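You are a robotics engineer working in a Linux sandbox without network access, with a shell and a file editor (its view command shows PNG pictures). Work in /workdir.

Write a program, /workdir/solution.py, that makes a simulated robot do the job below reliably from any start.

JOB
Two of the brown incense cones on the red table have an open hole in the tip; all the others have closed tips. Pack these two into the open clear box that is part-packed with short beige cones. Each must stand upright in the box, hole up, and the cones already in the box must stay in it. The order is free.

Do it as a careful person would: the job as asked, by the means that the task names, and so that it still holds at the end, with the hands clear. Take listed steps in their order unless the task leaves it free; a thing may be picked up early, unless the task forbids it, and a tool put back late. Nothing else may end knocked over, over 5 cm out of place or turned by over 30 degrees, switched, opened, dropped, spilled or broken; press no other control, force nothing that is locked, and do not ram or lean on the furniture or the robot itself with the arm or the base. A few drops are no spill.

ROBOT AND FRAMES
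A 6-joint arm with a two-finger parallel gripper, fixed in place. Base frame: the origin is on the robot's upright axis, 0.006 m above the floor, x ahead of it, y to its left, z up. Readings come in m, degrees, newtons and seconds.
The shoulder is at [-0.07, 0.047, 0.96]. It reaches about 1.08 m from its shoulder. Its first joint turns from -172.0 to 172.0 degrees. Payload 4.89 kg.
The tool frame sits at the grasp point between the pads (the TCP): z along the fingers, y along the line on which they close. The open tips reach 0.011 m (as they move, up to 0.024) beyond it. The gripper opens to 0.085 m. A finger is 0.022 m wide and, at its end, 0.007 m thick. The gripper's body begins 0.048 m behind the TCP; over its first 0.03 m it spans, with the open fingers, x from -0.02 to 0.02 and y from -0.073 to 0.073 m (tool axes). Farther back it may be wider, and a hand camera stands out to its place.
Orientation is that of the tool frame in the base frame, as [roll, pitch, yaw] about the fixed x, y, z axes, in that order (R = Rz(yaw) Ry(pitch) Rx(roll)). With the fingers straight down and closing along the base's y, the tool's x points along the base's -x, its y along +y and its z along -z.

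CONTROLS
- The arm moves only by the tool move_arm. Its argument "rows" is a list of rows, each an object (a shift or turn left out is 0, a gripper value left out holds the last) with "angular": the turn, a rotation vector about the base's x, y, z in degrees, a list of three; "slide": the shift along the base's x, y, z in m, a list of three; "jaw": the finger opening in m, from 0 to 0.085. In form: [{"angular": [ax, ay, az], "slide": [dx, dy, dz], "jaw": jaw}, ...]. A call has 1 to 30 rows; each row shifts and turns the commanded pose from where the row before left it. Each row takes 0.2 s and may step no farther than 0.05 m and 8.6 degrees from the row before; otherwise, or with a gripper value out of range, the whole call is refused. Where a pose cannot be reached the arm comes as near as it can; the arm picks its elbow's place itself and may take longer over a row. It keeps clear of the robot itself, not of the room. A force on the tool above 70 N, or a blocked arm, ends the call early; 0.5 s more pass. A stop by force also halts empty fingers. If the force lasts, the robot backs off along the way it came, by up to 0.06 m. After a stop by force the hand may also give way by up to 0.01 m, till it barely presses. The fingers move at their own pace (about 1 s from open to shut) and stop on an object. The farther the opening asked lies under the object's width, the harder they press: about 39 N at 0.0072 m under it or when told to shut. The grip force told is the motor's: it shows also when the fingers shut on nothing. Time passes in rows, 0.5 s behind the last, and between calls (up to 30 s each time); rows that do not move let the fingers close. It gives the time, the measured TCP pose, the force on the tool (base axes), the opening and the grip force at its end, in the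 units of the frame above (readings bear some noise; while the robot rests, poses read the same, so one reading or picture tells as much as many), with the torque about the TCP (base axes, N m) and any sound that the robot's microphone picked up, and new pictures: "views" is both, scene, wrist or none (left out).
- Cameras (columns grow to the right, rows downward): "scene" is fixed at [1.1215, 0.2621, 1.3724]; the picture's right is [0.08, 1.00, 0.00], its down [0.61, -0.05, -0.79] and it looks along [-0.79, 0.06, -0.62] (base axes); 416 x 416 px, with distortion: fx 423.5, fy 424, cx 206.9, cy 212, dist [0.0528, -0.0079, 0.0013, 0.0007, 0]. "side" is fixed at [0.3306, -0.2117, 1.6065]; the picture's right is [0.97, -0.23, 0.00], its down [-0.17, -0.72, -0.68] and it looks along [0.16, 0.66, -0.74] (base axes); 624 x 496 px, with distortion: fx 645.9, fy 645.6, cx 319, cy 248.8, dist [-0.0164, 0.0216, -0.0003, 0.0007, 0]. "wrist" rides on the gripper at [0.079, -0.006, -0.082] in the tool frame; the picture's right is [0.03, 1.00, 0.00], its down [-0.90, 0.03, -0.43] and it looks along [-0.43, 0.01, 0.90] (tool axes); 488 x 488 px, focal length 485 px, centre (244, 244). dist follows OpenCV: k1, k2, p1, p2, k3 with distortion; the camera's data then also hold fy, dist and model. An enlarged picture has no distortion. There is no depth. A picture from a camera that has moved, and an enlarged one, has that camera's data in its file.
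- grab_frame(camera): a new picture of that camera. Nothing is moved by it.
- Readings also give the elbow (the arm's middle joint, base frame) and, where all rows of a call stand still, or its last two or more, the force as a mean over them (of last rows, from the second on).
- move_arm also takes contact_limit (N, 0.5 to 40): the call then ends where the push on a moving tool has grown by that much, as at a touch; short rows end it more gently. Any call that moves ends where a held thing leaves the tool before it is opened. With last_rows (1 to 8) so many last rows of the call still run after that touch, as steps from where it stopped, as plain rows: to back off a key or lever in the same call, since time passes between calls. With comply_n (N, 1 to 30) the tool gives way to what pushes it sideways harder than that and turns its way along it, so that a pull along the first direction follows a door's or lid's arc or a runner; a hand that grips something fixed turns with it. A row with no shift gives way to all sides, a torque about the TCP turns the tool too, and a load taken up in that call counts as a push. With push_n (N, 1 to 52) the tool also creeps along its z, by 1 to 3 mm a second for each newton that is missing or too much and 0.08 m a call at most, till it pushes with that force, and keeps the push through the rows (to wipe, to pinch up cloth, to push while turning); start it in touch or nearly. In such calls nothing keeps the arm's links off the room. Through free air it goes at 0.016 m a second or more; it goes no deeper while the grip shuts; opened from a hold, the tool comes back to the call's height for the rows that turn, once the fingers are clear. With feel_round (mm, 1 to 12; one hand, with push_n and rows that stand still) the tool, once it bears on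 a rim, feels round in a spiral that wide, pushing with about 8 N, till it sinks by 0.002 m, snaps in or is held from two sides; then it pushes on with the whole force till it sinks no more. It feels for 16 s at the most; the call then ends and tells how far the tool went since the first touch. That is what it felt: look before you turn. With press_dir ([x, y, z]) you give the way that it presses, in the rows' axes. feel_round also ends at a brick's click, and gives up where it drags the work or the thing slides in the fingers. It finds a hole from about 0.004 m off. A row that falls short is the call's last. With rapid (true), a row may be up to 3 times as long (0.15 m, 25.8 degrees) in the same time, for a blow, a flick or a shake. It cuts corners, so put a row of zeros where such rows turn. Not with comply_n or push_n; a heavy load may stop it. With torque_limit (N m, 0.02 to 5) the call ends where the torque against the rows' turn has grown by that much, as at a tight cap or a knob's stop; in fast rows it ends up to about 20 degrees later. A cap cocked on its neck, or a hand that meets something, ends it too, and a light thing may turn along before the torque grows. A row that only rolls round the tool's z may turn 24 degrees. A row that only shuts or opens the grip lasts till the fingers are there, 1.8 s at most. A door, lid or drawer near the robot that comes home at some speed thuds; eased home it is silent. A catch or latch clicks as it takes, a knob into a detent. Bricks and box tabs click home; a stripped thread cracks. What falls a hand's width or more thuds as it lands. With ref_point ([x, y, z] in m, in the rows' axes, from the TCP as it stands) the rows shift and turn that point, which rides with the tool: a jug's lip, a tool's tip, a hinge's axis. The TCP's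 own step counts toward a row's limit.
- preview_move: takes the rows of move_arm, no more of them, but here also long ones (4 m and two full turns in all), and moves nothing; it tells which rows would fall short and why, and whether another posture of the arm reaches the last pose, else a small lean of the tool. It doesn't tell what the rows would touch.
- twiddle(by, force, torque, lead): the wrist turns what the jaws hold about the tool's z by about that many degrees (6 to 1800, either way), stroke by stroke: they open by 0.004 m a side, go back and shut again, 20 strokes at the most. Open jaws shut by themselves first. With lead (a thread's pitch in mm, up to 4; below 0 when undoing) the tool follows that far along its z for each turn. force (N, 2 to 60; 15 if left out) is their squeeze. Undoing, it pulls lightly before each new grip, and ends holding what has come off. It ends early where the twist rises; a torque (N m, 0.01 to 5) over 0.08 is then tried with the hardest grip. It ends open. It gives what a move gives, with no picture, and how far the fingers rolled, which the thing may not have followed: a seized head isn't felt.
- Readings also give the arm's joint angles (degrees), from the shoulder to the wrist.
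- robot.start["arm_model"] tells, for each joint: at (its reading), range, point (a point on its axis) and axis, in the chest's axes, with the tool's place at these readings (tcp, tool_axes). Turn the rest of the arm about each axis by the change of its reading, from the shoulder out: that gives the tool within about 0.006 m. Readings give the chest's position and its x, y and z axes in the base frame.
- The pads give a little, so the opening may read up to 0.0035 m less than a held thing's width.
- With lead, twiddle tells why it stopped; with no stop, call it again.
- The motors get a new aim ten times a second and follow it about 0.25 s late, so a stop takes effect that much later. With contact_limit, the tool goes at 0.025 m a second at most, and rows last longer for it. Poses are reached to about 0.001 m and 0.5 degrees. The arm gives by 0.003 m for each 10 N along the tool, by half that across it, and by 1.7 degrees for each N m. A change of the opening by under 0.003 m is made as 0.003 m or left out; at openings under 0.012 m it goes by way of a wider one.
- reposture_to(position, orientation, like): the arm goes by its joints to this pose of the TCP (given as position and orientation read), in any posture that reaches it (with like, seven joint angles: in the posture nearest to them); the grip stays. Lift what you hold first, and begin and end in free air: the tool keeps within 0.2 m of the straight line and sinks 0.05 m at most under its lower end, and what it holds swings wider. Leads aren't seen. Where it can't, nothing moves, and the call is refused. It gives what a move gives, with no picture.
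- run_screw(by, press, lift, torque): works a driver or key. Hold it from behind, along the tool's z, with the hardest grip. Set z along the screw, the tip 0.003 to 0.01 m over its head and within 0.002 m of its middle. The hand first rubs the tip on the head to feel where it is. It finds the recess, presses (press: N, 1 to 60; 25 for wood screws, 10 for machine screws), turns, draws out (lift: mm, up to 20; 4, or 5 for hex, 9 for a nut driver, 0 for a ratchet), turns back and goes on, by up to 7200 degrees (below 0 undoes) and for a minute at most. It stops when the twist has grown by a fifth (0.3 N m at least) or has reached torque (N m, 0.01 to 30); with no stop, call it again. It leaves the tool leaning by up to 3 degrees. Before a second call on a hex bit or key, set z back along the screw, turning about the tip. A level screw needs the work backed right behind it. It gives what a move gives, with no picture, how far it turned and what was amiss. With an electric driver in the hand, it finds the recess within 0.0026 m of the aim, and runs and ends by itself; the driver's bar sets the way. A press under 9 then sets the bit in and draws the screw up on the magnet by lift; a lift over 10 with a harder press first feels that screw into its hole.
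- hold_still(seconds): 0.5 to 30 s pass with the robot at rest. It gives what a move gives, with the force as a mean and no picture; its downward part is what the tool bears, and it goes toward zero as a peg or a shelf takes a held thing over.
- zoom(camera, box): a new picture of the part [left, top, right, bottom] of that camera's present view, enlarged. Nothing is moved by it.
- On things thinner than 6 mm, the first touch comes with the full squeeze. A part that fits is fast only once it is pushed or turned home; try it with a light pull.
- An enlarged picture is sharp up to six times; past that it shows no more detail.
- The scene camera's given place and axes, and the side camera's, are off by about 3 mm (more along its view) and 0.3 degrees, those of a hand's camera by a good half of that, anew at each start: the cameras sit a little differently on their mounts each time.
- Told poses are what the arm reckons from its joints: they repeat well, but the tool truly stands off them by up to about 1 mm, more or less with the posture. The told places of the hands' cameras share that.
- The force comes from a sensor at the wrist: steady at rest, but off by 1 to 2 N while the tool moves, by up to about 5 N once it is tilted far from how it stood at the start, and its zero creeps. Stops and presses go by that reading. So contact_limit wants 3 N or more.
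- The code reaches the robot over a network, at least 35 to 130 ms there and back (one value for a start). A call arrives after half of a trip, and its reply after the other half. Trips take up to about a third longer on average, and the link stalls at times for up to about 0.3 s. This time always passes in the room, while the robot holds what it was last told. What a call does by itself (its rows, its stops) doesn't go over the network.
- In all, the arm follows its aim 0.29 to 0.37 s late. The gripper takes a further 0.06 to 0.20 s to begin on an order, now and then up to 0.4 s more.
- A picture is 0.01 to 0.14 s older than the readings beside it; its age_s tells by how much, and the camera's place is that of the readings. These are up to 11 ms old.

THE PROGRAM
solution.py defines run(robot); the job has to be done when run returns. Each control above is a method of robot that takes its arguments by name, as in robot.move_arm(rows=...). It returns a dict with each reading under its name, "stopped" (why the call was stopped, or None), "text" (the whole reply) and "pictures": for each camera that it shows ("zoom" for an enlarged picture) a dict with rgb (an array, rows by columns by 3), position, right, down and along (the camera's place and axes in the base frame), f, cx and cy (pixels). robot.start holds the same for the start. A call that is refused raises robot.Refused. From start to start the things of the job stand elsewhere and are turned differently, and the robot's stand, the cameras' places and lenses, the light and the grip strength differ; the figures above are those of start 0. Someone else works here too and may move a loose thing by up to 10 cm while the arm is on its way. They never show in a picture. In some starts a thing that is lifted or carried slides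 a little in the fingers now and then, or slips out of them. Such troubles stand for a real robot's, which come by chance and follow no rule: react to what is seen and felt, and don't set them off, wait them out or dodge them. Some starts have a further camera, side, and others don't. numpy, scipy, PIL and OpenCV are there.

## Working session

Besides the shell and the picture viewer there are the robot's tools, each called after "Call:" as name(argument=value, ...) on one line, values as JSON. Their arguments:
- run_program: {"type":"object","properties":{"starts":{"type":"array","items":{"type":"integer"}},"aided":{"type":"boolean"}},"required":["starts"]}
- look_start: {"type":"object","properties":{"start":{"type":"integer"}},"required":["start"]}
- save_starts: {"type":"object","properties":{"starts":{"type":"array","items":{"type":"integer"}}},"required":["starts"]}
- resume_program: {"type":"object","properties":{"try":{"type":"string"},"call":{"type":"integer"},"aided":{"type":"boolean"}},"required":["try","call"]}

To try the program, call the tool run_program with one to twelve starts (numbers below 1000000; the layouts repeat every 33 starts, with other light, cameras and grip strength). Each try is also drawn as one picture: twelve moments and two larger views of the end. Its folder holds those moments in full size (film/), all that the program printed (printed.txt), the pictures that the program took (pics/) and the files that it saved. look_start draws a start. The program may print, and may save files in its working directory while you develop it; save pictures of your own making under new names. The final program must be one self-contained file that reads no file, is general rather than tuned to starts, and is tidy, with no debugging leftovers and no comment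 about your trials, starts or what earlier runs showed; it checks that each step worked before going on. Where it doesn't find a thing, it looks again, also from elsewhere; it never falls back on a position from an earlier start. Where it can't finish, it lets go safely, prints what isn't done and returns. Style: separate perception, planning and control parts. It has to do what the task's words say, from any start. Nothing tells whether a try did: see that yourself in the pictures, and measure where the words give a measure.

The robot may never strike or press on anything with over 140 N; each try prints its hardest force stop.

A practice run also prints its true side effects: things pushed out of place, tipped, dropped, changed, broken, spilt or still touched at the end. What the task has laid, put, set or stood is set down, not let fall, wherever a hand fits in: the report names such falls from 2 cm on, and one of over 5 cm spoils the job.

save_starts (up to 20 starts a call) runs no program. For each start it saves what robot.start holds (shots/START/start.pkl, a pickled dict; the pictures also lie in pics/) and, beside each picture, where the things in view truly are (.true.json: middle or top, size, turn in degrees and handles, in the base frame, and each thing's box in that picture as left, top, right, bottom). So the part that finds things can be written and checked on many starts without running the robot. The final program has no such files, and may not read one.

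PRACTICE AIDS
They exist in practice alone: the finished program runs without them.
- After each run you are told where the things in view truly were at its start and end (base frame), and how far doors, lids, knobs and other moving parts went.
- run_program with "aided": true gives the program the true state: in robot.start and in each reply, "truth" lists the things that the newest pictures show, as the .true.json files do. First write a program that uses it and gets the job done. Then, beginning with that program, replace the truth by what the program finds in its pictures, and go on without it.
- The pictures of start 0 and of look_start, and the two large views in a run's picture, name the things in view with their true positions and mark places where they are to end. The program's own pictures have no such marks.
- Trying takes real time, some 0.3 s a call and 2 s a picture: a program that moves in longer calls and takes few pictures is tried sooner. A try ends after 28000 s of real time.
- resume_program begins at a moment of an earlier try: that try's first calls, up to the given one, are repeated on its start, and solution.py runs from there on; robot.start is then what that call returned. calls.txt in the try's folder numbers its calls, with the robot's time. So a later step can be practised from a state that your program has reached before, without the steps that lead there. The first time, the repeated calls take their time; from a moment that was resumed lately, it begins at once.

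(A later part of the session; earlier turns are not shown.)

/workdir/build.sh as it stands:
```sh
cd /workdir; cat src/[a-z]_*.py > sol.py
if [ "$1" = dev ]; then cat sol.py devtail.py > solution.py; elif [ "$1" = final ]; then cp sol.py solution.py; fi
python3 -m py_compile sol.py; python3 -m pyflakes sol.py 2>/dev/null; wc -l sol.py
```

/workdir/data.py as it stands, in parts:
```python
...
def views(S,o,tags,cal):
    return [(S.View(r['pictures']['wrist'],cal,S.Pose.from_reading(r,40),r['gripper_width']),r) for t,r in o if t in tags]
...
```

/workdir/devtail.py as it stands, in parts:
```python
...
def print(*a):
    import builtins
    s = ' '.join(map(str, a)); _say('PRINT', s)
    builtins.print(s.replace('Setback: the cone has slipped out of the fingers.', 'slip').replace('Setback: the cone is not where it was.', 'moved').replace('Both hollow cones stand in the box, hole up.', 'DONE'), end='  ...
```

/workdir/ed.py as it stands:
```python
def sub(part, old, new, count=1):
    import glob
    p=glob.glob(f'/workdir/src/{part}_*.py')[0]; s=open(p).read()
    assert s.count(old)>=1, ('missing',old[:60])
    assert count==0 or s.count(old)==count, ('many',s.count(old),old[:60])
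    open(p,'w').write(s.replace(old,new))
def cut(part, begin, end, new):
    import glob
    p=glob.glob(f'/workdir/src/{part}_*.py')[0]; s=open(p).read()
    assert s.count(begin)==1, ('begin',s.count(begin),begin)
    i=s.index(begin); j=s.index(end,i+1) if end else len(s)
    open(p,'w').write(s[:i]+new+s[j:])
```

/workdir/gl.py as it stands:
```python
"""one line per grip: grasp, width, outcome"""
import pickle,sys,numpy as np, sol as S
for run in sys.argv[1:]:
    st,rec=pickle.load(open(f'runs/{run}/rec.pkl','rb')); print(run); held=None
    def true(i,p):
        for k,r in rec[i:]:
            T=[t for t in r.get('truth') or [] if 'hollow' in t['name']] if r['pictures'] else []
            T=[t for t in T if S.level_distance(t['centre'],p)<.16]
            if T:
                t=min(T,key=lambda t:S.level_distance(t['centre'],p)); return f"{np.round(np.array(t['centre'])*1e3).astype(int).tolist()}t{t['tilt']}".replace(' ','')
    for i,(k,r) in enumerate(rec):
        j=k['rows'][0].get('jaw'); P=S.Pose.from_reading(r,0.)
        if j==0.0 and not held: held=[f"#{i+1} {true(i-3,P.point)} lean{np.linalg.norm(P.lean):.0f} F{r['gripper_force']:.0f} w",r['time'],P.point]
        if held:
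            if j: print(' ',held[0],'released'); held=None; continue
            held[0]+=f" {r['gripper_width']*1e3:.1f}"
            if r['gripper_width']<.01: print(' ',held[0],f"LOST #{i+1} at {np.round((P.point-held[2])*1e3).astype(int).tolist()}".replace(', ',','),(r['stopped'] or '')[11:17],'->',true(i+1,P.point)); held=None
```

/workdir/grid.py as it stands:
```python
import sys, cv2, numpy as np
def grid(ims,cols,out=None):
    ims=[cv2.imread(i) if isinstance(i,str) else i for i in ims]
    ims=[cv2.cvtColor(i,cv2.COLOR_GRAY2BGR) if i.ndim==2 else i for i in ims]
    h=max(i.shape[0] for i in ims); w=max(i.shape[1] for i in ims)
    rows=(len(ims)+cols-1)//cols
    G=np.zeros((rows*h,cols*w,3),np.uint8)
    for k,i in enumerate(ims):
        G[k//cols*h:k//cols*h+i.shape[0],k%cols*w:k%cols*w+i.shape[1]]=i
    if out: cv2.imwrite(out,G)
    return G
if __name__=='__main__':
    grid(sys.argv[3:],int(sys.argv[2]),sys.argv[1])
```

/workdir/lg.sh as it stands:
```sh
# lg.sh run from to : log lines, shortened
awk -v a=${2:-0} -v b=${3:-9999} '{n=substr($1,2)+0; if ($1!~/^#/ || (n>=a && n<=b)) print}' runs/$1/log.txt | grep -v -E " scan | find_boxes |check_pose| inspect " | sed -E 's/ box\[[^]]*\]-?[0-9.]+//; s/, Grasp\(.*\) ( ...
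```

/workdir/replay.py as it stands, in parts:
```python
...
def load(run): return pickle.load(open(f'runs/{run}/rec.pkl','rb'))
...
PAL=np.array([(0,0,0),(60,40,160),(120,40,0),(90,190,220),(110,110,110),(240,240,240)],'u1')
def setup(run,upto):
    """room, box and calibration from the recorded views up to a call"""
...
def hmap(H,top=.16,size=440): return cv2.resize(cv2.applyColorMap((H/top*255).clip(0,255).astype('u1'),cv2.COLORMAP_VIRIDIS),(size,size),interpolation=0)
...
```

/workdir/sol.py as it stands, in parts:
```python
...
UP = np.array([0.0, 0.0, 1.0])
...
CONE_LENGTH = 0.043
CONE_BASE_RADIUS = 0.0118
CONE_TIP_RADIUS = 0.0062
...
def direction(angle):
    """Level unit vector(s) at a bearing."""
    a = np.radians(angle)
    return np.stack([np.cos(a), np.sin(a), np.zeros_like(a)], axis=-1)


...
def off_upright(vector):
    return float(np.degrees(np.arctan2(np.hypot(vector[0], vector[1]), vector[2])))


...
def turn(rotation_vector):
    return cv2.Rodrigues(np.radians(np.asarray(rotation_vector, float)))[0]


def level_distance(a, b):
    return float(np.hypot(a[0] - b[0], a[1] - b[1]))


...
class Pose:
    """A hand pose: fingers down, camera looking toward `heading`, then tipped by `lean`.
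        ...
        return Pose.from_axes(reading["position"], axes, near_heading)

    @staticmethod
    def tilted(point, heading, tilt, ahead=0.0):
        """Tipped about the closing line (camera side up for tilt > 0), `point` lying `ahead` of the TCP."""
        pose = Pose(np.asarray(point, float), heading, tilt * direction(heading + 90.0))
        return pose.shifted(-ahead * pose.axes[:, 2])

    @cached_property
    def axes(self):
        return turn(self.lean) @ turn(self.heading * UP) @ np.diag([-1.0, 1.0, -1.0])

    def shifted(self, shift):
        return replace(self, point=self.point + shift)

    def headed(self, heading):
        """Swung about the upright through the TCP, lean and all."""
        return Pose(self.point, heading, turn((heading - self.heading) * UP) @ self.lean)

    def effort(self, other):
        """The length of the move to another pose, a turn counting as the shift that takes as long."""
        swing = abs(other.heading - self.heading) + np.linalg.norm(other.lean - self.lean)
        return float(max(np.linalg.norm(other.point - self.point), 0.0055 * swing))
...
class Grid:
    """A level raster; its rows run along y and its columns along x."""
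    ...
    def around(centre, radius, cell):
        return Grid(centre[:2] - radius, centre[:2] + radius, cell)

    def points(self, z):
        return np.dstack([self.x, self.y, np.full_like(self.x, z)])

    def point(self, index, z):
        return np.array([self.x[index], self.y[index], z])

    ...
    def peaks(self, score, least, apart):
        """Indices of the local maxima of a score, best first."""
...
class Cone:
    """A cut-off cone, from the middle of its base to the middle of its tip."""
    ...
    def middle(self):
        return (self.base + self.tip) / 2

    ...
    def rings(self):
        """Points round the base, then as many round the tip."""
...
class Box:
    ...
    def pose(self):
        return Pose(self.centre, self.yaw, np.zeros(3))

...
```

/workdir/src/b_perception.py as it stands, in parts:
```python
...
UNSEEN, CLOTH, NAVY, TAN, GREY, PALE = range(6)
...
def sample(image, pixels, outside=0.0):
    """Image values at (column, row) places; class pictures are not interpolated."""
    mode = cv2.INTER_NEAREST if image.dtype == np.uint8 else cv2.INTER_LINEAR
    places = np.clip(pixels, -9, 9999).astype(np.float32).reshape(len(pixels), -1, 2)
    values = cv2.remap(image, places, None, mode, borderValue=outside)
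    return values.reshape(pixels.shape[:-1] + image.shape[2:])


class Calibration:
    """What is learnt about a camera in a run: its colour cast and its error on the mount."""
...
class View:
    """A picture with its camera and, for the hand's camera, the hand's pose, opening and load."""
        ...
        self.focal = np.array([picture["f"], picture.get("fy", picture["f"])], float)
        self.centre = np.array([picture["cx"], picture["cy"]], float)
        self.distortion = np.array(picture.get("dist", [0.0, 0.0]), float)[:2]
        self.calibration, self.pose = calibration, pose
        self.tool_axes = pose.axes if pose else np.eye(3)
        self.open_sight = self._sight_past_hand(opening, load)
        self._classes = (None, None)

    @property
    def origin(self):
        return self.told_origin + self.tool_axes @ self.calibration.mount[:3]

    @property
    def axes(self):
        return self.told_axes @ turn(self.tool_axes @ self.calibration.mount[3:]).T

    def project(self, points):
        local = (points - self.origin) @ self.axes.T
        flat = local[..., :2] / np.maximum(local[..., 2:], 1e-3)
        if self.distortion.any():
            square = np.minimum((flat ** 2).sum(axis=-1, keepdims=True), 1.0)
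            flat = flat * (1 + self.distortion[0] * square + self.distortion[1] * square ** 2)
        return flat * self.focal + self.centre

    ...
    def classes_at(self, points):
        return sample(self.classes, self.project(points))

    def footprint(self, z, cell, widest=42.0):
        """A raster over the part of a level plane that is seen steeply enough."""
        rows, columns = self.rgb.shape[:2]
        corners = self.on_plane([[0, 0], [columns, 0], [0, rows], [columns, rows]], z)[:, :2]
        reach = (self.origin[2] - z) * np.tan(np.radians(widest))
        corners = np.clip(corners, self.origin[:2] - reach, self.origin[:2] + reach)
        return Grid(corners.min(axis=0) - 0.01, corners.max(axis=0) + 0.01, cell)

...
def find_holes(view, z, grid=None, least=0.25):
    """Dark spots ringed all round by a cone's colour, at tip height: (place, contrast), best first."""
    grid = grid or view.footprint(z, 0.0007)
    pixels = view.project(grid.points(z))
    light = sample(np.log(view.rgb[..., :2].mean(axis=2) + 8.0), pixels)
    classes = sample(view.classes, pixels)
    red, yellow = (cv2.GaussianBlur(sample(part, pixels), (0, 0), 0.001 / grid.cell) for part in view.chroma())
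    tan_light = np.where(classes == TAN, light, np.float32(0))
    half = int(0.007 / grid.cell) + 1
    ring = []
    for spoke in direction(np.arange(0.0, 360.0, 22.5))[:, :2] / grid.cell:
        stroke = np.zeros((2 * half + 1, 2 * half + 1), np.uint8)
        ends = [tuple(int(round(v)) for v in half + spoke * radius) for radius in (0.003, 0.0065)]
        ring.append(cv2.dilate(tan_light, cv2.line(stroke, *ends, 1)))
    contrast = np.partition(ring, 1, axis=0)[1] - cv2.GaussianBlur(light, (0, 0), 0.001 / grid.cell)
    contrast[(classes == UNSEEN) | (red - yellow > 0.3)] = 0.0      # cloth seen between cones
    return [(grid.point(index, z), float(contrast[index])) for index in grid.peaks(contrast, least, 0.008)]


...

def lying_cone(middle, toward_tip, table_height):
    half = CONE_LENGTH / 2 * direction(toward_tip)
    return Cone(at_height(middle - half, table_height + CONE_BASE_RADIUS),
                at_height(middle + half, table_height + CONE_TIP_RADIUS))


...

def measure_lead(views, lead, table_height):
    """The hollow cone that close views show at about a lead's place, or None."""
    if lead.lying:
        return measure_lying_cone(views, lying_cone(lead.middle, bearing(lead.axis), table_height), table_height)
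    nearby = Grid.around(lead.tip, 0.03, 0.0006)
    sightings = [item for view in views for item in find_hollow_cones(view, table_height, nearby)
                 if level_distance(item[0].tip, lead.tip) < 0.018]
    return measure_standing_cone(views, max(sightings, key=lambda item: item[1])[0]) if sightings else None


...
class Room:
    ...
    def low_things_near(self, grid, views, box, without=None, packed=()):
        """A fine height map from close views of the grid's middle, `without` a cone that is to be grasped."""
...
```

```bash
cd /workdir && python3 gl.py 019_start3 019_start29 019_start22 019_start23 019_start32 | cut -c1-150; for r in 3 29; do echo == $r; sh lg.sh 019_start$r 0 999 170 | grep -E " (lying|standing)_cone -> Cone|_fitting -> \[G|PRINT" | sed -E 's/Setback: the //; s/ -> / /' | awk 'NR>3' | head -30; done
```

```text
019_start3
  #33 [505,710,790]t0 lean4 F33 w 18.1 0.0 LOST #34 at [0,0,68] row 6: -> [454,715,781]t94
  #49 [454,715,781]t94 lean26 F33 w 21.9 21.9 0.0 LOST #51 at [47,-95,108] row 16 -> [520,623,780]t97
  #100 [518,623,780]t97 lean13 F32 w 34.0 released
  #168 [514,627,780]t97 lean14 F33 w 38.1 released
  #187 [506,632,780]t95 lean26 F33 w 36.5 released
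  #222 [497,643,780]t95 lean0 F32 w 34.0 released
  #237 [500,658,781]t94 lean18 F33 w 22.4 22.4 21.9 21.9 21.9 21.9 released
  #257 [432,482,781]t94 lean52 F33 w 18.9 18.9 18.1 18.1 18.1 18.1 18.1 released
  #275 [573,337,790]t0 lean0 F33 w 16.7 15.9 15.9 15.9 15.9 15.9 released
  #292 [300,686,793]t0 lean0 F33 w 14.9 14.9 0.0 LOST #294 at [303,-334,68] row 19 -> [531,376,793]t0
  #305 [531,376,793]t0 lean0 F33 w 14.0 14.0 14.0 14.0 14.0 14.0 released
019_start29
  #32 [496,808,772]t0 lean24 F42 w 16.0 14.4 0.0 LOST #34 at [17,-140,68] row 7: -> [553,702,766]t84
  #122 [552,704,766]t87 lean16 F42 w 32.0 released
  #263 [552,706,766]t87 lean14 F42 w 20.3 20.3 20.3 20.3 20.3 20.3 20.3 released
  #294 [452,495,760]t103 lean0 F42 w 22.0 22.0 22.0 22.0 22.0 22.0 released
  #313 [570,416,760]t103 lean52 F42 w 21.2 0.0 LOST #314 at [-6,-6,68] row 6: -> [587,442,772]t0
  #327 [587,442,772]t0 lean48 F42 w 16.0 16.0 15.7 15.7 15.7 15.7 released
  #344 [602,397,772]t0 lean0 F42 w 16.7 16.7 16.4 16.4 16.4 16.4 released
  #361 [324,623,775]t0 lean0 F42 w 14.0 14.0 14.0 14.0 14.0 14.0 14.0 released
019_start22
  #22 [623,733,772]t0 lean12 F29 w 16.3 0.0 LOST #23 at [0,0,68] row 6: -> [572,745,763]t94
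  #40 [572,745,763]t94 lean7 F29 w 20.4 20.4 20.4 20.4 20.4 20.4 20.4 released
  #60 [437,508,763]t94 lean52 F29 w 16.3 16.3 16.3 16.3 16.3 16.3 16.3 released
  #78 [406,571,772]t0 lean0 F29 w 16.7 16.7 16.7 16.7 16.7 16.7 released
  #95 [356,692,775]t0 lean0 F29 w 14.3 14.3 0.0 LOST #97 at [123,-210,68] row 11 -> [439,527,775]t0
  #108 [439,527,775]t0 lean0 F29 w 14.3 14.3 14.3 14.3 14.3 14.3 released
019_start23
  #22 [515,703,772]t0 lean0 F34 w 16.1 16.1 14.9 14.9 14.9 14.9 released
  #39 [449,708,775]t0 lean8 F33 w 14.9 0.0 LOST #40 at [1,-1,68] row 6: -> [524,709,761]t97
  #55 [524,709,761]t97 lean15 F34 w 19.7 19.2 18.5 18.5 18.5 18.5 released
  #74 [518,329,761]t97 lean52 F34 w 19.2 19.2 18.7 18.7 18.7 18.7 18.7 18.7 18.7 released
  #94 [406,505,775]t0 lean0 F34 w 14.9 14.9 14.9 14.4 14.4 14.4 released
019_start32
  #25 [440,847,780]t0 lean28 F21 w 18.5 18.5 18.5 17.9 0.0 LOST #29 at [-73,-262,47] row 4: -> [324,549,780]t0
  #42 [324,549,780]t0 lean0 F22 w 17.1 17.1 16.5 15.1 15.1 14.3 14.3 14.3 14.3 14.3 14.3 released
  #64 [467,783,783]t0 lean0 F22 w 14.3 14.3 14.3 14.0 14.0 13.2 13.2 13.2 13.2 13.2 13.2 released
== 3
PRINT cone is not where it was.
#28 standing_cone Cone(b=[505.3,710.5,769.7] d=[-3.7,0.0,37.7] r=11.9/7.2) TRUE [300,686,793]t0 [505,710,790]t0
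#28 _fitting [Grasp(Pose([502,709,818] h=94 tilt=-4/-0) o=34 d=13.5) +72] 
PRINT cone has slipped out of the fingers.
#42 lying_cone Cone(b=[474.8,718.2,778.6] d=[-38.5,-6.9,-1.2] r=12.4/7.2) TRUE [300,686,793]t0 [454,715,781]t94
#42 _fitting [Grasp(Pose([466,715,798] h=165 tilt=-25/7) o=51 d=34.5) +98] 
PRINT cone has slipped out of the fingers.
#57 lying_cone Cone(b=[518.8,642.5,781.3] d=[-1.5,-38.6,-4.7] r=12.8/7.2) TRUE [300,686,793]t0 [520,623,780]t97
#62 _fitting [Grasp(Pose([515,617,798] h=64 tilt=-3/-6) o=49 d=25.0) +596] 
PRINT hand met something on its way down.
#72 lying_cone Cone(b=[518.6,642.4,781.0] d=[-1.3,-38.4,-4.5] r=12.8/7.1) TRUE [300,686,793]t0 [520,623,780]t97
#77 _fitting [Grasp(Pose([520,628,800] h=62 tilt=25/-7) o=50 d=27.5) +486] 
PRINT hand met something on its way down.
#88 lying_cone Cone(b=[518.7,642.3,780.8] d=[-1.5,-38.5,-4.7] r=12.7/7.2) TRUE [300,686,793]t0 [520,623,780]t97
#93 _fitting [Grasp(Pose([517,623,799] h=63 tilt=11/-6) o=49 d=26.5) +720] 
PRINT fingers did not close on the cone.
#108 lying_cone Cone(b=[523.6,645.2,781.4] d=[-21.5,-32.1,-5.3] r=12.7/7.2) TRUE [300,686,793]t0 [514,627,780]t97
#113 _fitting [Grasp(Pose([500,610,796] h=56 tilt=-47/-0) o=34 d=12.5),Grasp(Pose([500,610,796] h=56 tilt=-47/-0) o=34 d=12.5)] 
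PRINT hand met something on its way down.
#124 lying_cone Cone(b=[523.7,645.4,780.9] d=[-21.4,-32.4,-3.8] r=12.7/7.3) TRUE [300,686,793]t0 [514,627,780]t97
#129 _fitting [Grasp(Pose([503,609,796] h=67 tilt=-47/0) o=38 d=13.5),Grasp(Pose([503,609,796] h=67 tilt=-47/0) o=38 d=13.5)] 
PRINT hand met something on its way down.
#140 lying_cone Cone(b=[523.7,645.5,781.7] d=[-21.7,-32.0,-4.2] r=12.6/7.3) TRUE [300,686,793]t0 [514,627,780]t97
#145 _fitting [Grasp(Pose([503,615,797] h=56 tilt=-47/-0) o=28 d=18.5),Grasp(Pose([503,615,797] h=56 tilt=-47/-0) o=28 d=18.5)] 
PRINT hand met something on its way down.
#156 lying_cone Cone(b=[523.7,645.3,781.5] d=[-21.9,-31.9,-5.1] r=12.8/7.3) TRUE [300,686,793]t0 [514,627,780]t97
#161 _fitting [Grasp(Pose([514,627,798] h=32 tilt=14/-0) o=50 d=27.0) +1459] 
PRINT fingers did not close on the cone.
#176 lying_cone Cone(b=[524.3,642.1,779.5] d=[-36.0,-15.5,-2.3] r=12.9/7.5) TRUE [300,686,793]t0 [506,632,780]t95
#180 _fitting [Grasp(Pose([517,637,798] h=-2 tilt=25/-7) o=52 d=34.5) +1576] 
== 29
PRINT cone is not where it was.
#27 standing_cone Cone(b=[496.3,808.1,752.7] d=[-1.9,3.3,38.7] r=12.0/7.2) TRUE [324,623,775]t0 [496,808,772]t0
#27 _fitting [Grasp(Pose([499,805,802] h=128 tilt=-24/-0) o=34 d=13.0) +43] 
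PRINT cone has slipped out of the fingers.
#53 lying_cone Cone(b=[545.6,721.3,766.7] d=[13.4,-37.1,0.3] r=12.7/7.9) TRUE [324,623,775]t0 [553,702,766]t84
#57 _fitting [Grasp(Pose([544,711,784] h=134 tilt=28/0) o=53 d=35.5) +1617] 
PRINT fingers did not feel the table.
#86 lying_cone Cone(b=[545.7,721.3,766.6] d=[13.2,-36.8,0.4] r=12.6/7.9) TRUE [324,623,775]t0 [553,702,766]t84
#90 _fitting [Grasp(Pose([548,707,783] h=134 tilt=14/-0) o=52 d=33.5) +1701] 
PRINT fingers did not feel the table.
#111 lying_cone Cone(b=[537.0,624.9,759.6] d=[-13.0,-47.4,-4.7] r=11.0/6.8) TRUE [324,623,775]t0 [553,702,766]t84
#115 _fitting [Grasp(Pose([530,589,777] h=99 tilt=-16/-0) o=46 d=30.0) +1866] 
PRINT fingers did not close on the cone.
#145 lying_cone Cone(b=[884.9,263.6,763.4] d=[-30.2,-17.0,-7.3] r=11.4/6.1) TRUE [324,623,775]t0 [551,704,766]t87
#150 _fitting [Grasp(Pose([854,246,778] h=29 tilt=-47/-0) o=33 d=15.5) +51] 
PRINT hand met something on its way down.
#169 lying_cone Cone(b=[512.9,560.8,762.6] d=[-5.5,-37.2,-13.8] r=10.5/9.2) TRUE [324,623,775]t0 [551,704,766]t87
#173 _fitting [Grasp(Pose([510,542,768] h=82 tilt=0/0) o=28 d=31.5) +81] 
PRINT hand met something on its way down.
#188 lying_cone Cone(b=[513.5,560.5,764.1] d=[-5.9,-36.4,-14.7] r=10.7/9.3) TRUE [324,623,775]t0 [551,704,766]t87
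#192 _fitting [Grasp(Pose([505,543,772] h=81 tilt=0/-14) o=31 d=31.5) +742] 
PRINT hand met something on its way down.
#208 lying_cone Cone(b=[513.3,560.8,764.0] d=[-5.9,-36.9,-14.6] r=10.6/9.3) TRUE [324,623,775]t0 [551,704,766]t87
#212 _fitting [Grasp(Pose([505,543,772] h=-99 tilt=-0/14) o=31 d=31.5) +508] 
PRINT hand met something on its way down.
#252 lying_cone Cone(b=[544.3,723.1,765.5] d=[13.5,-37.2,1.3] r=12.6/8.1) TRUE [324,623,775]t0 [551,704,766]t87
#256 _fitting [Grasp(Pose([547,709,782] h=-46 tilt=-14/-0) o=52 d=34.0) +1662] 
#276 lying_cone Cone(b=[434.2,512.3,764.7] d=[37.0,-13.0,-15.5] r=10.6/6.3) TRUE [324,623,775]t0 [452,495,760]t103
#276 _fitting [Grasp(Pose([458,504,771] h=17 tilt=0/0) o=52 d=29.0) +457] 
PRINT hand met something on its way down.
```

```bash
cd /workdir && cat >> replay.py <<'E'
def ortho(v,g,z,size=280): return cv2.resize(np.clip(S.sample(v.rgb,v.project(g.points(z)))[...,::-1],0,255).astype('u1'),(size,size),interpolation=cv2.INTER_CUBIC)
def outline(im,g,c,col=(0,255,0)):
    k=im.shape[0]/(g.x.shape[0]*g.cell); cv2.polylines(im,[cv2.convexHull(((c.rings()[:,:2]-g.low)*k).astype('i4'))],True,col,1); return im
E
cat > t.py <<'E'
from replay import *
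ims=[]
for run,n,b,d in (('019_start3',57,[518.8,642.5,781.3],[-1.5,-38.6,-4.7]),('019_start29',53,[545.6,721.3,766.7],[13.4,-37.1,0.3]),('019_start29',276,[434.2,512.3,764.7],[37.0,-13.0,-15.5])):
    st,rec,V,box,room,P=setup(run,n); views=[V[i] for i in sorted(V) if i<=n][-4:]
    c=S.Cone(np.array(b)/1e3,(np.array(b)+d)/1e3,.0125,.0072); g=S.Grid.around(c.middle,.06,.001); gf=S.Grid.around(c.middle,.06,.0004)
    H=room.low_things_near(g,views,box,c)
    ims+=[ortho(views[0],gf,room.height+.01),ortho(views[2],gf,room.height+.01),cv2.resize(PAL[views[0].classes_at(gf.points(room.height+.01))],(280,280),interpolation=0),outline(hmap(H,.05,280),g,c)]
grid(ims,4,'my/g.png')
E
python3 t.py && echo ok
```

```text
ok
```

View /workdir/my/g.png

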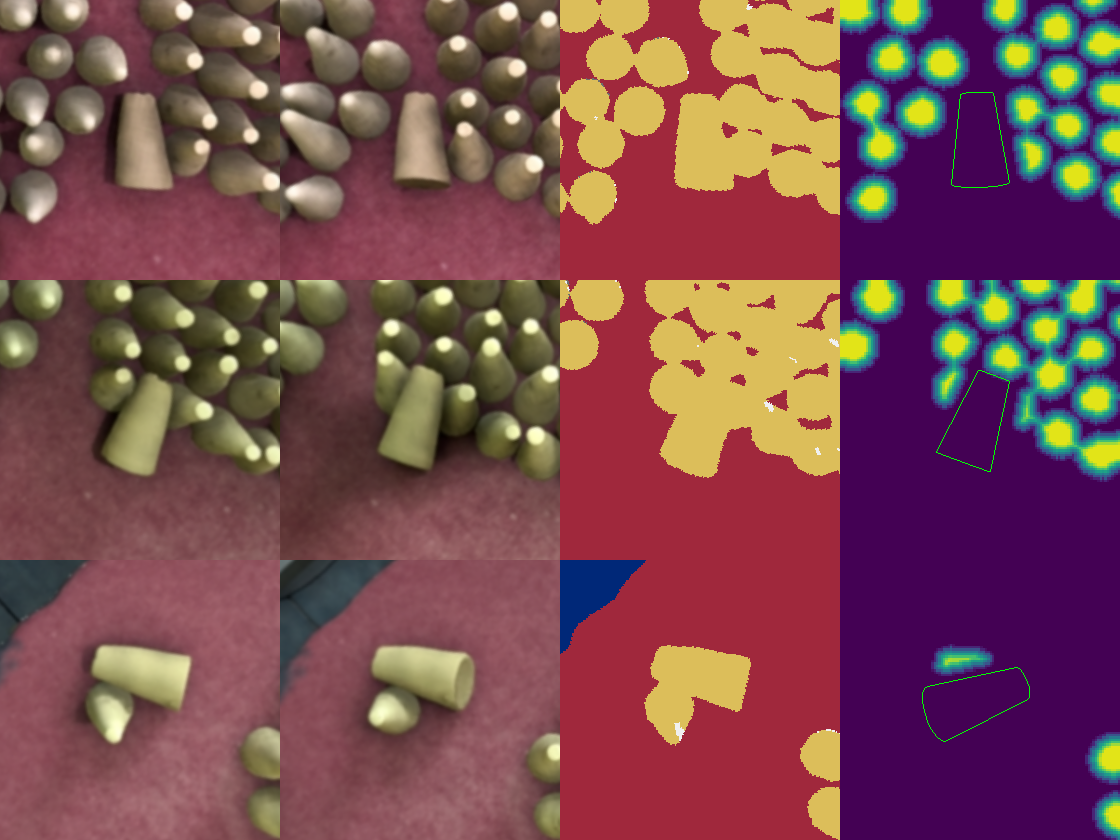

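```bash
cd /workdir && cat > mkly.py <<'E'
"""collect recorded views that were taken while a hollow cone lay on the table"""
from replay import *
import glob,re,os,sys
from multiprocessing import Pool
def one(run):
    out=f'my/ly_{run}.pkl'
    if os.path.exists(out): return
    log=open(f'runs/{run}/log.txt').read()
    if 'slipped' not in log and 'LAID' not in log: return
    st,rec,V,box,room,P=setup(run,9999); items=[]
    def lying(v): return [np.array(t['centre']) for t in v.r.get('truth') or [] if 'hollow' in t['name'] and t['tilt']>45 and t['centre'][2]>.5]
    def pack(i): v=V[i]; return (v.r['pictures']['wrist'],(v.pose.point,v.pose.heading,v.pose.lean),v.r['gripper_width'])
    for l in log.split('\n'):
        m=re.match(r'#(\d+) (scan|inspect) ',l)
        if not m: continue
        n=int(m[1]); ids=[i for i in sorted(V) if i<=n][-(1 if m[2]=='scan' else 4):]; lead=None
        if m[2]=='inspect':
            q=re.search(r'b=(\[.*?\]) d=(\[.*?\])',l); lead=(np.array(eval(q[1]))/1e3,np.array(eval(q[2]))/1e3)
            if lead[1][2]>.025: continue
        items.append(dict(run=run,n=n,kind=m[2],views=[pack(i) for i in ids],true=sum((lying(V[i]) for i in ids),[]),lead=lead))
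    cal=V[min(V)].calibration
    pickle.dump(dict(items=items,white=cal.white,mount=cal.mount,height=room.height),open(out,'wb'))
def load_all():
    for f in sorted(glob.glob('my/ly_*.pkl')):
        D=pickle.load(open(f,'rb')); cal=S.Calibration(); cal.white,cal.mount=D['white'],D['mount']
        for it in D['items']: it['cal']=cal; it['height']=D['height']; yield it
def views_of(it): return [S.View(p,it['cal'],S.Pose(*q),w) for p,q,w in it['views']]
if __name__=='__main__':
    runs=[f.split('/')[1] for f in sorted(glob.glob('runs/*/rec.pkl'))]
    with Pool(4) as p: p.map(one,runs)
    A=list(load_all()); print(len(A),sum(i['kind']=='scan' for i in A))
E
nproc; time python3 mkly.py
python3 - <<'E'
from ed import *
cut('b','def lying_cone(middle','def measure_lead','''def lying_cone(middle, toward_tip):
    half = CONE_LENGTH / 2 * direction(toward_tip) - (CONE_BASE_RADIUS - CONE_TIP_RADIUS) / 2 * UP
    return Cone(middle - half, middle + half)


def find_lying_cones(views, z, grid=None, least=0.3):
    """Cone shapes lying at a height, smooth along the flank and edged all round: (cone, merit), best first."""
    grid = grid or views[0].footprint(z, 0.0015, widest=38.0)
    slopes, foreign = [], []
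    for view in views:
        pixels = view.project(grid.points(z))
        tan = sample((view.classes == TAN).astype(np.float32), pixels)
        slopes.append([np.gradient(part, 1000.0 * grid.cell)[::-1] for part in (sample(view.shade, pixels), 0.5 * tan)])
        foreign.append(1.0 - tan)
    slopes = np.moveaxis(np.float32(slopes), 2, -1)
    pattern = Grid.around(np.zeros(2), 20.01 * grid.cell, grid.cell).points(0.0)
    angles, scores = np.arange(0.0, 360.0, 10.0), []
    for angle in angles:
        along, across, _ = np.moveaxis(pattern @ turn(angle * UP), 2, 0)
        past_end = np.abs(along) - 0.48 * CONE_LENGTH
        past_flank = np.abs(across) - np.interp(along / CONE_LENGTH, [-0.48, 0.48], [CONE_BASE_RADIUS, CONE_TIP_RADIUS]) - 0.0005
        lengthwise, crosswise = (np.abs(slopes @ np.float32(direction(angle + side)[:2])).max(axis=1) for side in (0.0, 90.0))
        parts = [(0.6, (np.abs(past_flank) < 0.0012) & (past_end < -0.001), (crosswise - lengthwise) / 0.08),
                 (0.4, (np.abs(past_end) < 0.0022) & (past_flank < -0.001), (lengthwise - 0.5 * crosswise) / 0.06),
                 (-1.2, (past_end < -0.004) & (past_flank < -0.002), np.maximum(lengthwise / 0.05 - 0.2, foreign))]
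        scores.append(0.3 + sum(cv2.filter2D(np.clip(signs, 0, 1).mean(axis=0), -1, np.float32(weight * zone / zone.sum()))
                                for weight, zone, signs in parts))
    score, best_angle = np.max(scores, axis=0), angles[np.argmax(scores, axis=0)]
    return [(lying_cone(grid.point(index, z), best_angle[index]), float(score[index]))
            for index in grid.peaks(score, least, 0.015)]


def measure_lying_cone(views, guess, table_height):
    return None


''')
sub('b','''    @property
    def cloth_light(self):''','''    @cached_property
    def shade(self):
        """The logarithm of each pixel's brightness."""
        return np.log(self.rgb[..., :2].mean(axis=2) + 8.0)

    @property
    def cloth_light(self):''')
sub('b','light = sample(np.log(view.rgb[..., :2].mean(axis=2) + 8.0), pixels)','light = sample(view.shade, pixels)')
E
sh build.sh; cat > t.py <<'E'
from mkly import *
import time
def f(it):
    v=views_of(it)[0]; t=time.process_time(); L=S.find_lying_cones([v],it['height']+.011,least=.2); t=time.process_time()-t
    T=[c for c in it['true'] if (v.classes_at(c[None]+.02*S.direction(np.arange(4)*90.))>0).all() and S.off_upright(v.origin-c)<36]
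    hit=[max([s for c,s in L if S.level_distance(c.middle,p)<.014],default=0) for p in T]
    false=[(round(s,2),np.round(c.middle[:2],2).tolist()) for c,s in L if all(S.level_distance(c.middle,p)>.03 for p in it['true'])]
    return it['run'],it['n'],hit,false,t
with Pool(4) as p: R=p.map(f,[i for i in load_all() if i['kind']=='scan'])
print('hits',sorted(round(h,2) for r in R for h in r[2])); print('low',[(r[0],r[1]) for r in R if r[2] and min(r[2])<.6])
F=sorted([(s,xy,r[0],r[1]) for r in R for s,xy in r[3]],reverse=True)
print('heap',[f[0] for f in F if f[1][0]>.68 and f[1][1]<.45][:30]); print([f for f in F if not(f[1][0]>.68 and f[1][1]<.45)][:10],np.mean([r[4] for r in R]))
E
python3 t.py
```

```text
2
348 249
1836 sol.py
hits [0.84, 0.85, 0.85, 0.86, 0.87, 0.97, 0.99, 0.99, 1.0, 1.01, 1.02, 1.02, 1.02, 1.02, 1.02, 1.03, 1.03, 1.03, 1.03, 1.03, 1.04, 1.04, 1.04, 1.04, 1.04, 1.04, 1.04, 1.04, 1.04, 1.04, 1.04, 1.04, 1.05, 1.05, 1.05, 1.05, 1.05, 1.05, 1.05, 1.06, 1.06, 1.06, 1.06, 1.06, 1.06, 1.07, 1.07, 1.07, 1.07, 1.07, 1.08, 1.08, 1.08, 1.08, 1.08, 1.08, 1.09, 1.09, 1.09, 1.1, 1.1, 1.1, 1.1, 1.1, 1.11, 1.11, 1.11, 1.11, 1.12, 1.12, 1.12, 1.12, 1.13, 1.13, 1.13, 1.13, 1.13, 1.14, 1.15, 1.15, 1.15, 1.15, 1.15, 1.16, 1.17, 1.17, 1.17, 1.18, 1.19, 1.19]
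low []
heap [1.1, 1.09, 1.05, 1.05, 1.04, 1.04, 1.04, 1.03, 1.02, 1.02, 1.02, 1.02, 1.02, 1.01, 1.01, 0.99, 0.99, 0.98, 0.98, 0.98, 0.97, 0.97, 0.97, 0.97, 0.97, 0.97, 0.96, 0.96, 0.96, 0.96]
[(1.1, [0.99, 0.5], '019_start29', 221), (1.06, [0.99, 0.5], '019_start29', 39), (0.98, [0.93, 0.57], '014_start10', 138), (0.97, [0.93, 0.57], '014_start10', 147), (0.97, [0.79, 0.47], '011_start20', 10), (0.96, [0.21, 0.94], '014_start10', 142), (0.92, [0.7, 0.49], '019_start29', 134), (0.92, [-0.03, 0.72], '018_start20', 187), (0.91, [0.71, 0.5], '019_start29', 128), (0.9, [0.82, 0.48], '011_start20', 10)] 0.6283283293373494
real	0m46.538s
user	0m57.062s
sys	0m3.551s
```

```bash
cd /workdir && wc -l src/*.py && cat src/a_geometry.py
```

```text
  319 src/a_geometry.py
  596 src/b_perception.py
  433 src/c_planning.py
  138 src/d_control.py
  350 src/e_job.py
 1836 total
"""Pack the two hollow-tipped incense cones upright into the open, part-packed box.

The file has five parts: geometry, perception (pictures to things), planning
(things to hand poses), control (poses to robot calls) and the job itself.
Lengths are in metres and angles in degrees, in the robot's base frame.
"""
from dataclasses import dataclass, field, replace
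from functools import cached_property
from itertools import product

import cv2
import numpy as np
from scipy import ndimage
from scipy.optimize import least_squares
from scipy.sparse.csgraph import dijkstra
from scipy.spatial.transform import Rotation

UP = np.array([0.0, 0.0, 1.0])

# Nominal sizes of the things; the fits refine them.
USUAL_TABLE_HEIGHT = 0.76      # only aims the first looks
CONE_LENGTH = 0.043
CONE_BASE_RADIUS = 0.0118
CONE_TIP_RADIUS = 0.0062
HOLE_DEPTH = 0.004             # where a hole looks darkest, below the tip
ASKEW = 11.0                   # no cone that stands squarely slants more
SIDE_SLOPE = 7.5               # rise of a standing cone's flank for each step inward
LOW_THINGS = 0.048             # no cone is taller
TALL_THINGS = 0.16             # nothing on the table is taller
PACKED_HEIGHT = 0.035          # the short beige cones
RIM_HALF = np.array([0.0612, 0.0467])
RIM_CORNER = 0.020
RIM_HEIGHT = 0.0435
FLOOR_HALF = np.array([0.053, 0.0385])
FLOOR_CORNER = 0.012
FLOOR_THICKNESS = 0.002

# The hand.
FULL_OPENING = 0.085
PAD_HALF_WIDTH = 0.011


class Setback(Exception):
    """A step went wrong in a way that another attempt may mend."""


class Stopped(Setback):
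    """The robot has ended a move early."""


class Dropped(Setback):
    """The cone has left the fingers."""


class Unfinished(Exception):
    """The job cannot be completed."""


# --------------------------------------------------------------------------
# Geometry
# --------------------------------------------------------------------------

def unit(vector):
    return vector / np.linalg.norm(vector, axis=-1, keepdims=True)


def direction(angle):
    """Level unit vector(s) at a bearing."""
    a = np.radians(angle)
    return np.stack([np.cos(a), np.sin(a), np.zeros_like(a)], axis=-1)


def bearing(vector):
    return float(np.degrees(np.arctan2(vector[1], vector[0])))


def off_upright(vector):
    return float(np.degrees(np.arctan2(np.hypot(vector[0], vector[1]), vector[2])))


def wrap(angle, about=0.0):
    return (angle - about + 180.0) % 360.0 - 180.0 + about


def turn(rotation_vector):
    return cv2.Rodrigues(np.radians(np.asarray(rotation_vector, float)))[0]


def level_distance(a, b):
    return float(np.hypot(a[0] - b[0], a[1] - b[1]))


def at_height(point, z):
    return np.array([point[0], point[1], z])


@dataclass(frozen=True, eq=False)
class Pose:
    """A hand pose: fingers down, camera looking toward `heading`, then tipped by `lean`.

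    The heading is not wrapped, so it also says which way round the wrist goes.
    """
    point: np.ndarray
    heading: float
    lean: np.ndarray           # level rotation vector

    @staticmethod
    def from_axes(point, axes, near_heading):
        hinge = np.cross(-UP, axes[:, 2])
        sine = np.linalg.norm(hinge)
        lean = hinge / max(sine, 1e-9) * np.degrees(np.arctan2(sine, -axes[2, 2]))
        heading = bearing(-turn(-lean) @ axes[:, 0])
        return Pose(np.array(point, float), wrap(heading, near_heading), lean)

    @staticmethod
    def from_reading(reading, near_heading):
        axes = Rotation.from_euler("xyz", reading["orientation"], degrees=True).as_matrix()
        return Pose.from_axes(reading["position"], axes, near_heading)

    @staticmethod
    def tilted(point, heading, tilt, ahead=0.0):
        """Tipped about the closing line (camera side up for tilt > 0), `point` lying `ahead` of the TCP."""
        pose = Pose(np.asarray(point, float), heading, tilt * direction(heading + 90.0))
        return pose.shifted(-ahead * pose.axes[:, 2])

    @cached_property
    def axes(self):
        return turn(self.lean) @ turn(self.heading * UP) @ np.diag([-1.0, 1.0, -1.0])

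    def shifted(self, shift):
        return replace(self, point=self.point + shift)

    def headed(self, heading):
        """Swung about the upright through the TCP, lean and all."""
        return Pose(self.point, heading, turn((heading - self.heading) * UP) @ self.lean)

    def effort(self, other):
        """The length of the move to another pose, a turn counting as the shift that takes as long."""
        swing = abs(other.heading - self.heading) + np.linalg.norm(other.lean - self.lean)
        return float(max(np.linalg.norm(other.point - self.point), 0.0055 * swing))

    def toward(self, other, share):
        return Pose(self.point + share * (other.point - self.point),
                    self.heading + share * (other.heading - self.heading),
                    self.lean + share * (other.lean - self.lean))

    def to_base(self, tool_points):
        return self.point + tool_points @ self.axes.T


def tip_reach(opening):
    """How far the finger tips stand beyond the TCP."""
    return float(np.interp(opening, [0.0, 0.02, 0.04, 0.06, FULL_OPENING],
                           [0.0243, 0.0243, 0.0228, 0.0195, 0.011]))


def finger_blocks(opening):
    """The moving parts of the hand as (low, high) corners of blocks in the tool frame."""
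    half, tip = opening / 2, tip_reach(opening)
    sections = [(PAD_HALF_WIDTH, half, half + 0.007, 0.0, 0.038),          # pad
                (0.007, half + 0.007, half + 0.0135, 0.0065, 0.040),       # its backing
                (0.018, half, half + 0.016, 0.036, 0.075),                 # inner link
                (0.008, half, half + 0.031, 0.041, 0.056),                 # outer link
                (0.008, half, min(half + 0.040, 0.075), 0.056, 0.072),
                (0.008, half, min(half + 0.049, 0.075), 0.072, 0.086),
                (0.008, half, min(half + 0.056, 0.072), 0.086, 0.106)]
    blocks = []
    for width, inner, outer, near, far in sections:
        blocks.append(((-width, inner, tip - far), (width, outer, tip - near)))
        blocks.append(((-width, -outer, tip - far), (width, -inner, tip - near)))
    return blocks


class Grid:
    """A level raster; its rows run along y and its columns along x."""

    def __init__(self, low, high, cell):
        self.low, self.cell = np.array(low[:2], float), cell
        self.x, self.y = np.meshgrid(np.arange(low[0], high[0], cell), np.arange(low[1], high[1], cell))

    @staticmethod
    def around(centre, radius, cell):
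        return Grid(centre[:2] - radius, centre[:2] + radius, cell)

    def points(self, z):
        return np.dstack([self.x, self.y, np.full_like(self.x, z)])

    def point(self, index, z):
        return np.array([self.x[index], self.y[index], z])

    def indices(self, points):
        cells = np.rint((points[..., :2] - self.low) / self.cell).astype(int)
        rows, columns = self.x.shape
        return np.clip(cells[..., 1], 0, rows - 1), np.clip(cells[..., 0], 0, columns - 1)

    def depth_inside(self, mask):
        """Distance from each cell of the mask to its outline; zero outside it."""
        steps = cv2.distanceTransform(mask.astype(np.uint8), cv2.DIST_L2, cv2.DIST_MASK_PRECISE)
        return np.clip((steps - 0.5) * self.cell, 0.0, 1.0)

    def distance_to(self, mask):
        """Distance to the mask's outline, negative inside it."""
        return self.depth_inside(~mask) - self.depth_inside(mask)

    def peaks(self, score, least, apart):
        """Indices of the local maxima of a score, best first."""
        size = 2 * int(apart / self.cell) + 1
        tops = (score >= least) & (score == ndimage.maximum_filter(score, size))
        found = []
        for index in sorted(zip(*np.nonzero(tops)), key=lambda i: -score[i]):
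            if all(level_distance(index, other) * self.cell > apart for other in found):
                found.append(index)
        return found


@dataclass(frozen=True, eq=False)
class Cone:
    """A cut-off cone, from the middle of its base to the middle of its tip."""
    base: np.ndarray
    tip: np.ndarray
    base_radius: float = CONE_BASE_RADIUS
    tip_radius: float = CONE_TIP_RADIUS
    plumb: np.ndarray = field(default_factory=UP.copy)     # square to the base; a hand-made cone is a little askew

    @property
    def length(self):
        return float(np.linalg.norm(self.tip - self.base))

    @property
    def axis(self):
        return unit(self.tip - self.base)

    @property
    def middle(self):
        return (self.base + self.tip) / 2

    @property
    def hole(self):
        return self.below_tip(HOLE_DEPTH)

    @property
    def slant(self):
        return off_upright(self.axis)

    @property
    def lying(self):
        return self.slant > 60.0

    @property
    def lowest(self):
        return float(self.rings()[:, 2].min())

    def below_tip(self, depth):
        return self.tip - depth * self.axis

    def radius(self, depth):
        return self.tip_radius + (self.base_radius - self.tip_radius) * depth / self.length

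    def depth_at(self, radius):
        return float(np.interp(radius, [self.tip_radius, self.base_radius], [0.0, self.length]))

    def carried(self, start, end):
        """The cone after the hand has taken it from one pose to another."""
        base, tip = end.to_base((np.array([self.base, self.tip]) - start.point) @ start.axes)
        return replace(self, base=base, tip=tip, plumb=end.axes @ (self.plumb @ start.axes))

    def shifted(self, shift):
        return replace(self, base=self.base + shift, tip=self.tip + shift)

    def swollen(self, by):
        return replace(self, base_radius=self.base_radius + by, tip_radius=self.tip_radius + by)

    def rings(self):
        """Points round the base, then as many round the tip."""
        axis = self.axis
        skew = np.array([0.48, 0.36, -0.8])       # along neither a standing nor a lying cone
        first = unit(skew - (skew @ axis) * axis)
        outward = direction(np.arange(0.0, 360.0, 15.0))[:, :2] @ np.array([first, np.cross(axis, first)])
        return np.vstack([self.base + self.base_radius * outward, self.tip + self.tip_radius * outward])


@dataclass(frozen=True, eq=False)
class Box:
    """The open box, by the middle of its rim."""
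    centre: np.ndarray
    yaw: float
    scale: float = 1.0

    @property
    def table_height(self):
        return float(self.centre[2] - self.scale * RIM_HEIGHT)

    @property
    def floor_height(self):
        return self.table_height + FLOOR_THICKNESS

    def rim(self, count=96):
        """Points round the rim, and the outward directions there."""
        normals = direction(np.linspace(0.0, 90.0, 16) + 90.0 * np.arange(4)[:, None])
        corners = np.array([[1, 1, 0], [-1, 1, 0], [-1, -1, 0], [1, -1, 0]]) * np.append(RIM_HALF - RIM_CORNER, 0)
        loop = np.concatenate([corners[:, None] + RIM_CORNER * normals, normals], axis=2).reshape(-1, 6)
        loop = np.vstack([loop, loop[0]])
        along = np.append(0.0, np.cumsum(np.linalg.norm(np.diff(loop[:, :3], axis=0), axis=1)))
        stations = np.linspace(0.0, along[-1], count, endpoint=False)
        even = np.column_stack([np.interp(stations, along, column) for column in loop.T])
        axes = turn(self.yaw * UP)
        return self.centre + self.scale * even[:, :3] @ axes.T, even[:, 3:] @ axes.T

    @property
    def pose(self):
        return Pose(self.centre, self.yaw, np.zeros(3))

    def beyond_floor(self, points):
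        """Level distance from the floor's outline, negative inside it."""
        local = ((points - self.centre) @ turn(self.yaw * UP))[..., :2]
        over = np.abs(local) - self.scale * FLOOR_HALF + FLOOR_CORNER
        return np.linalg.norm(np.maximum(over, 0.0), axis=-1) + np.minimum(over.max(axis=-1), 0.0) - FLOOR_CORNER
```

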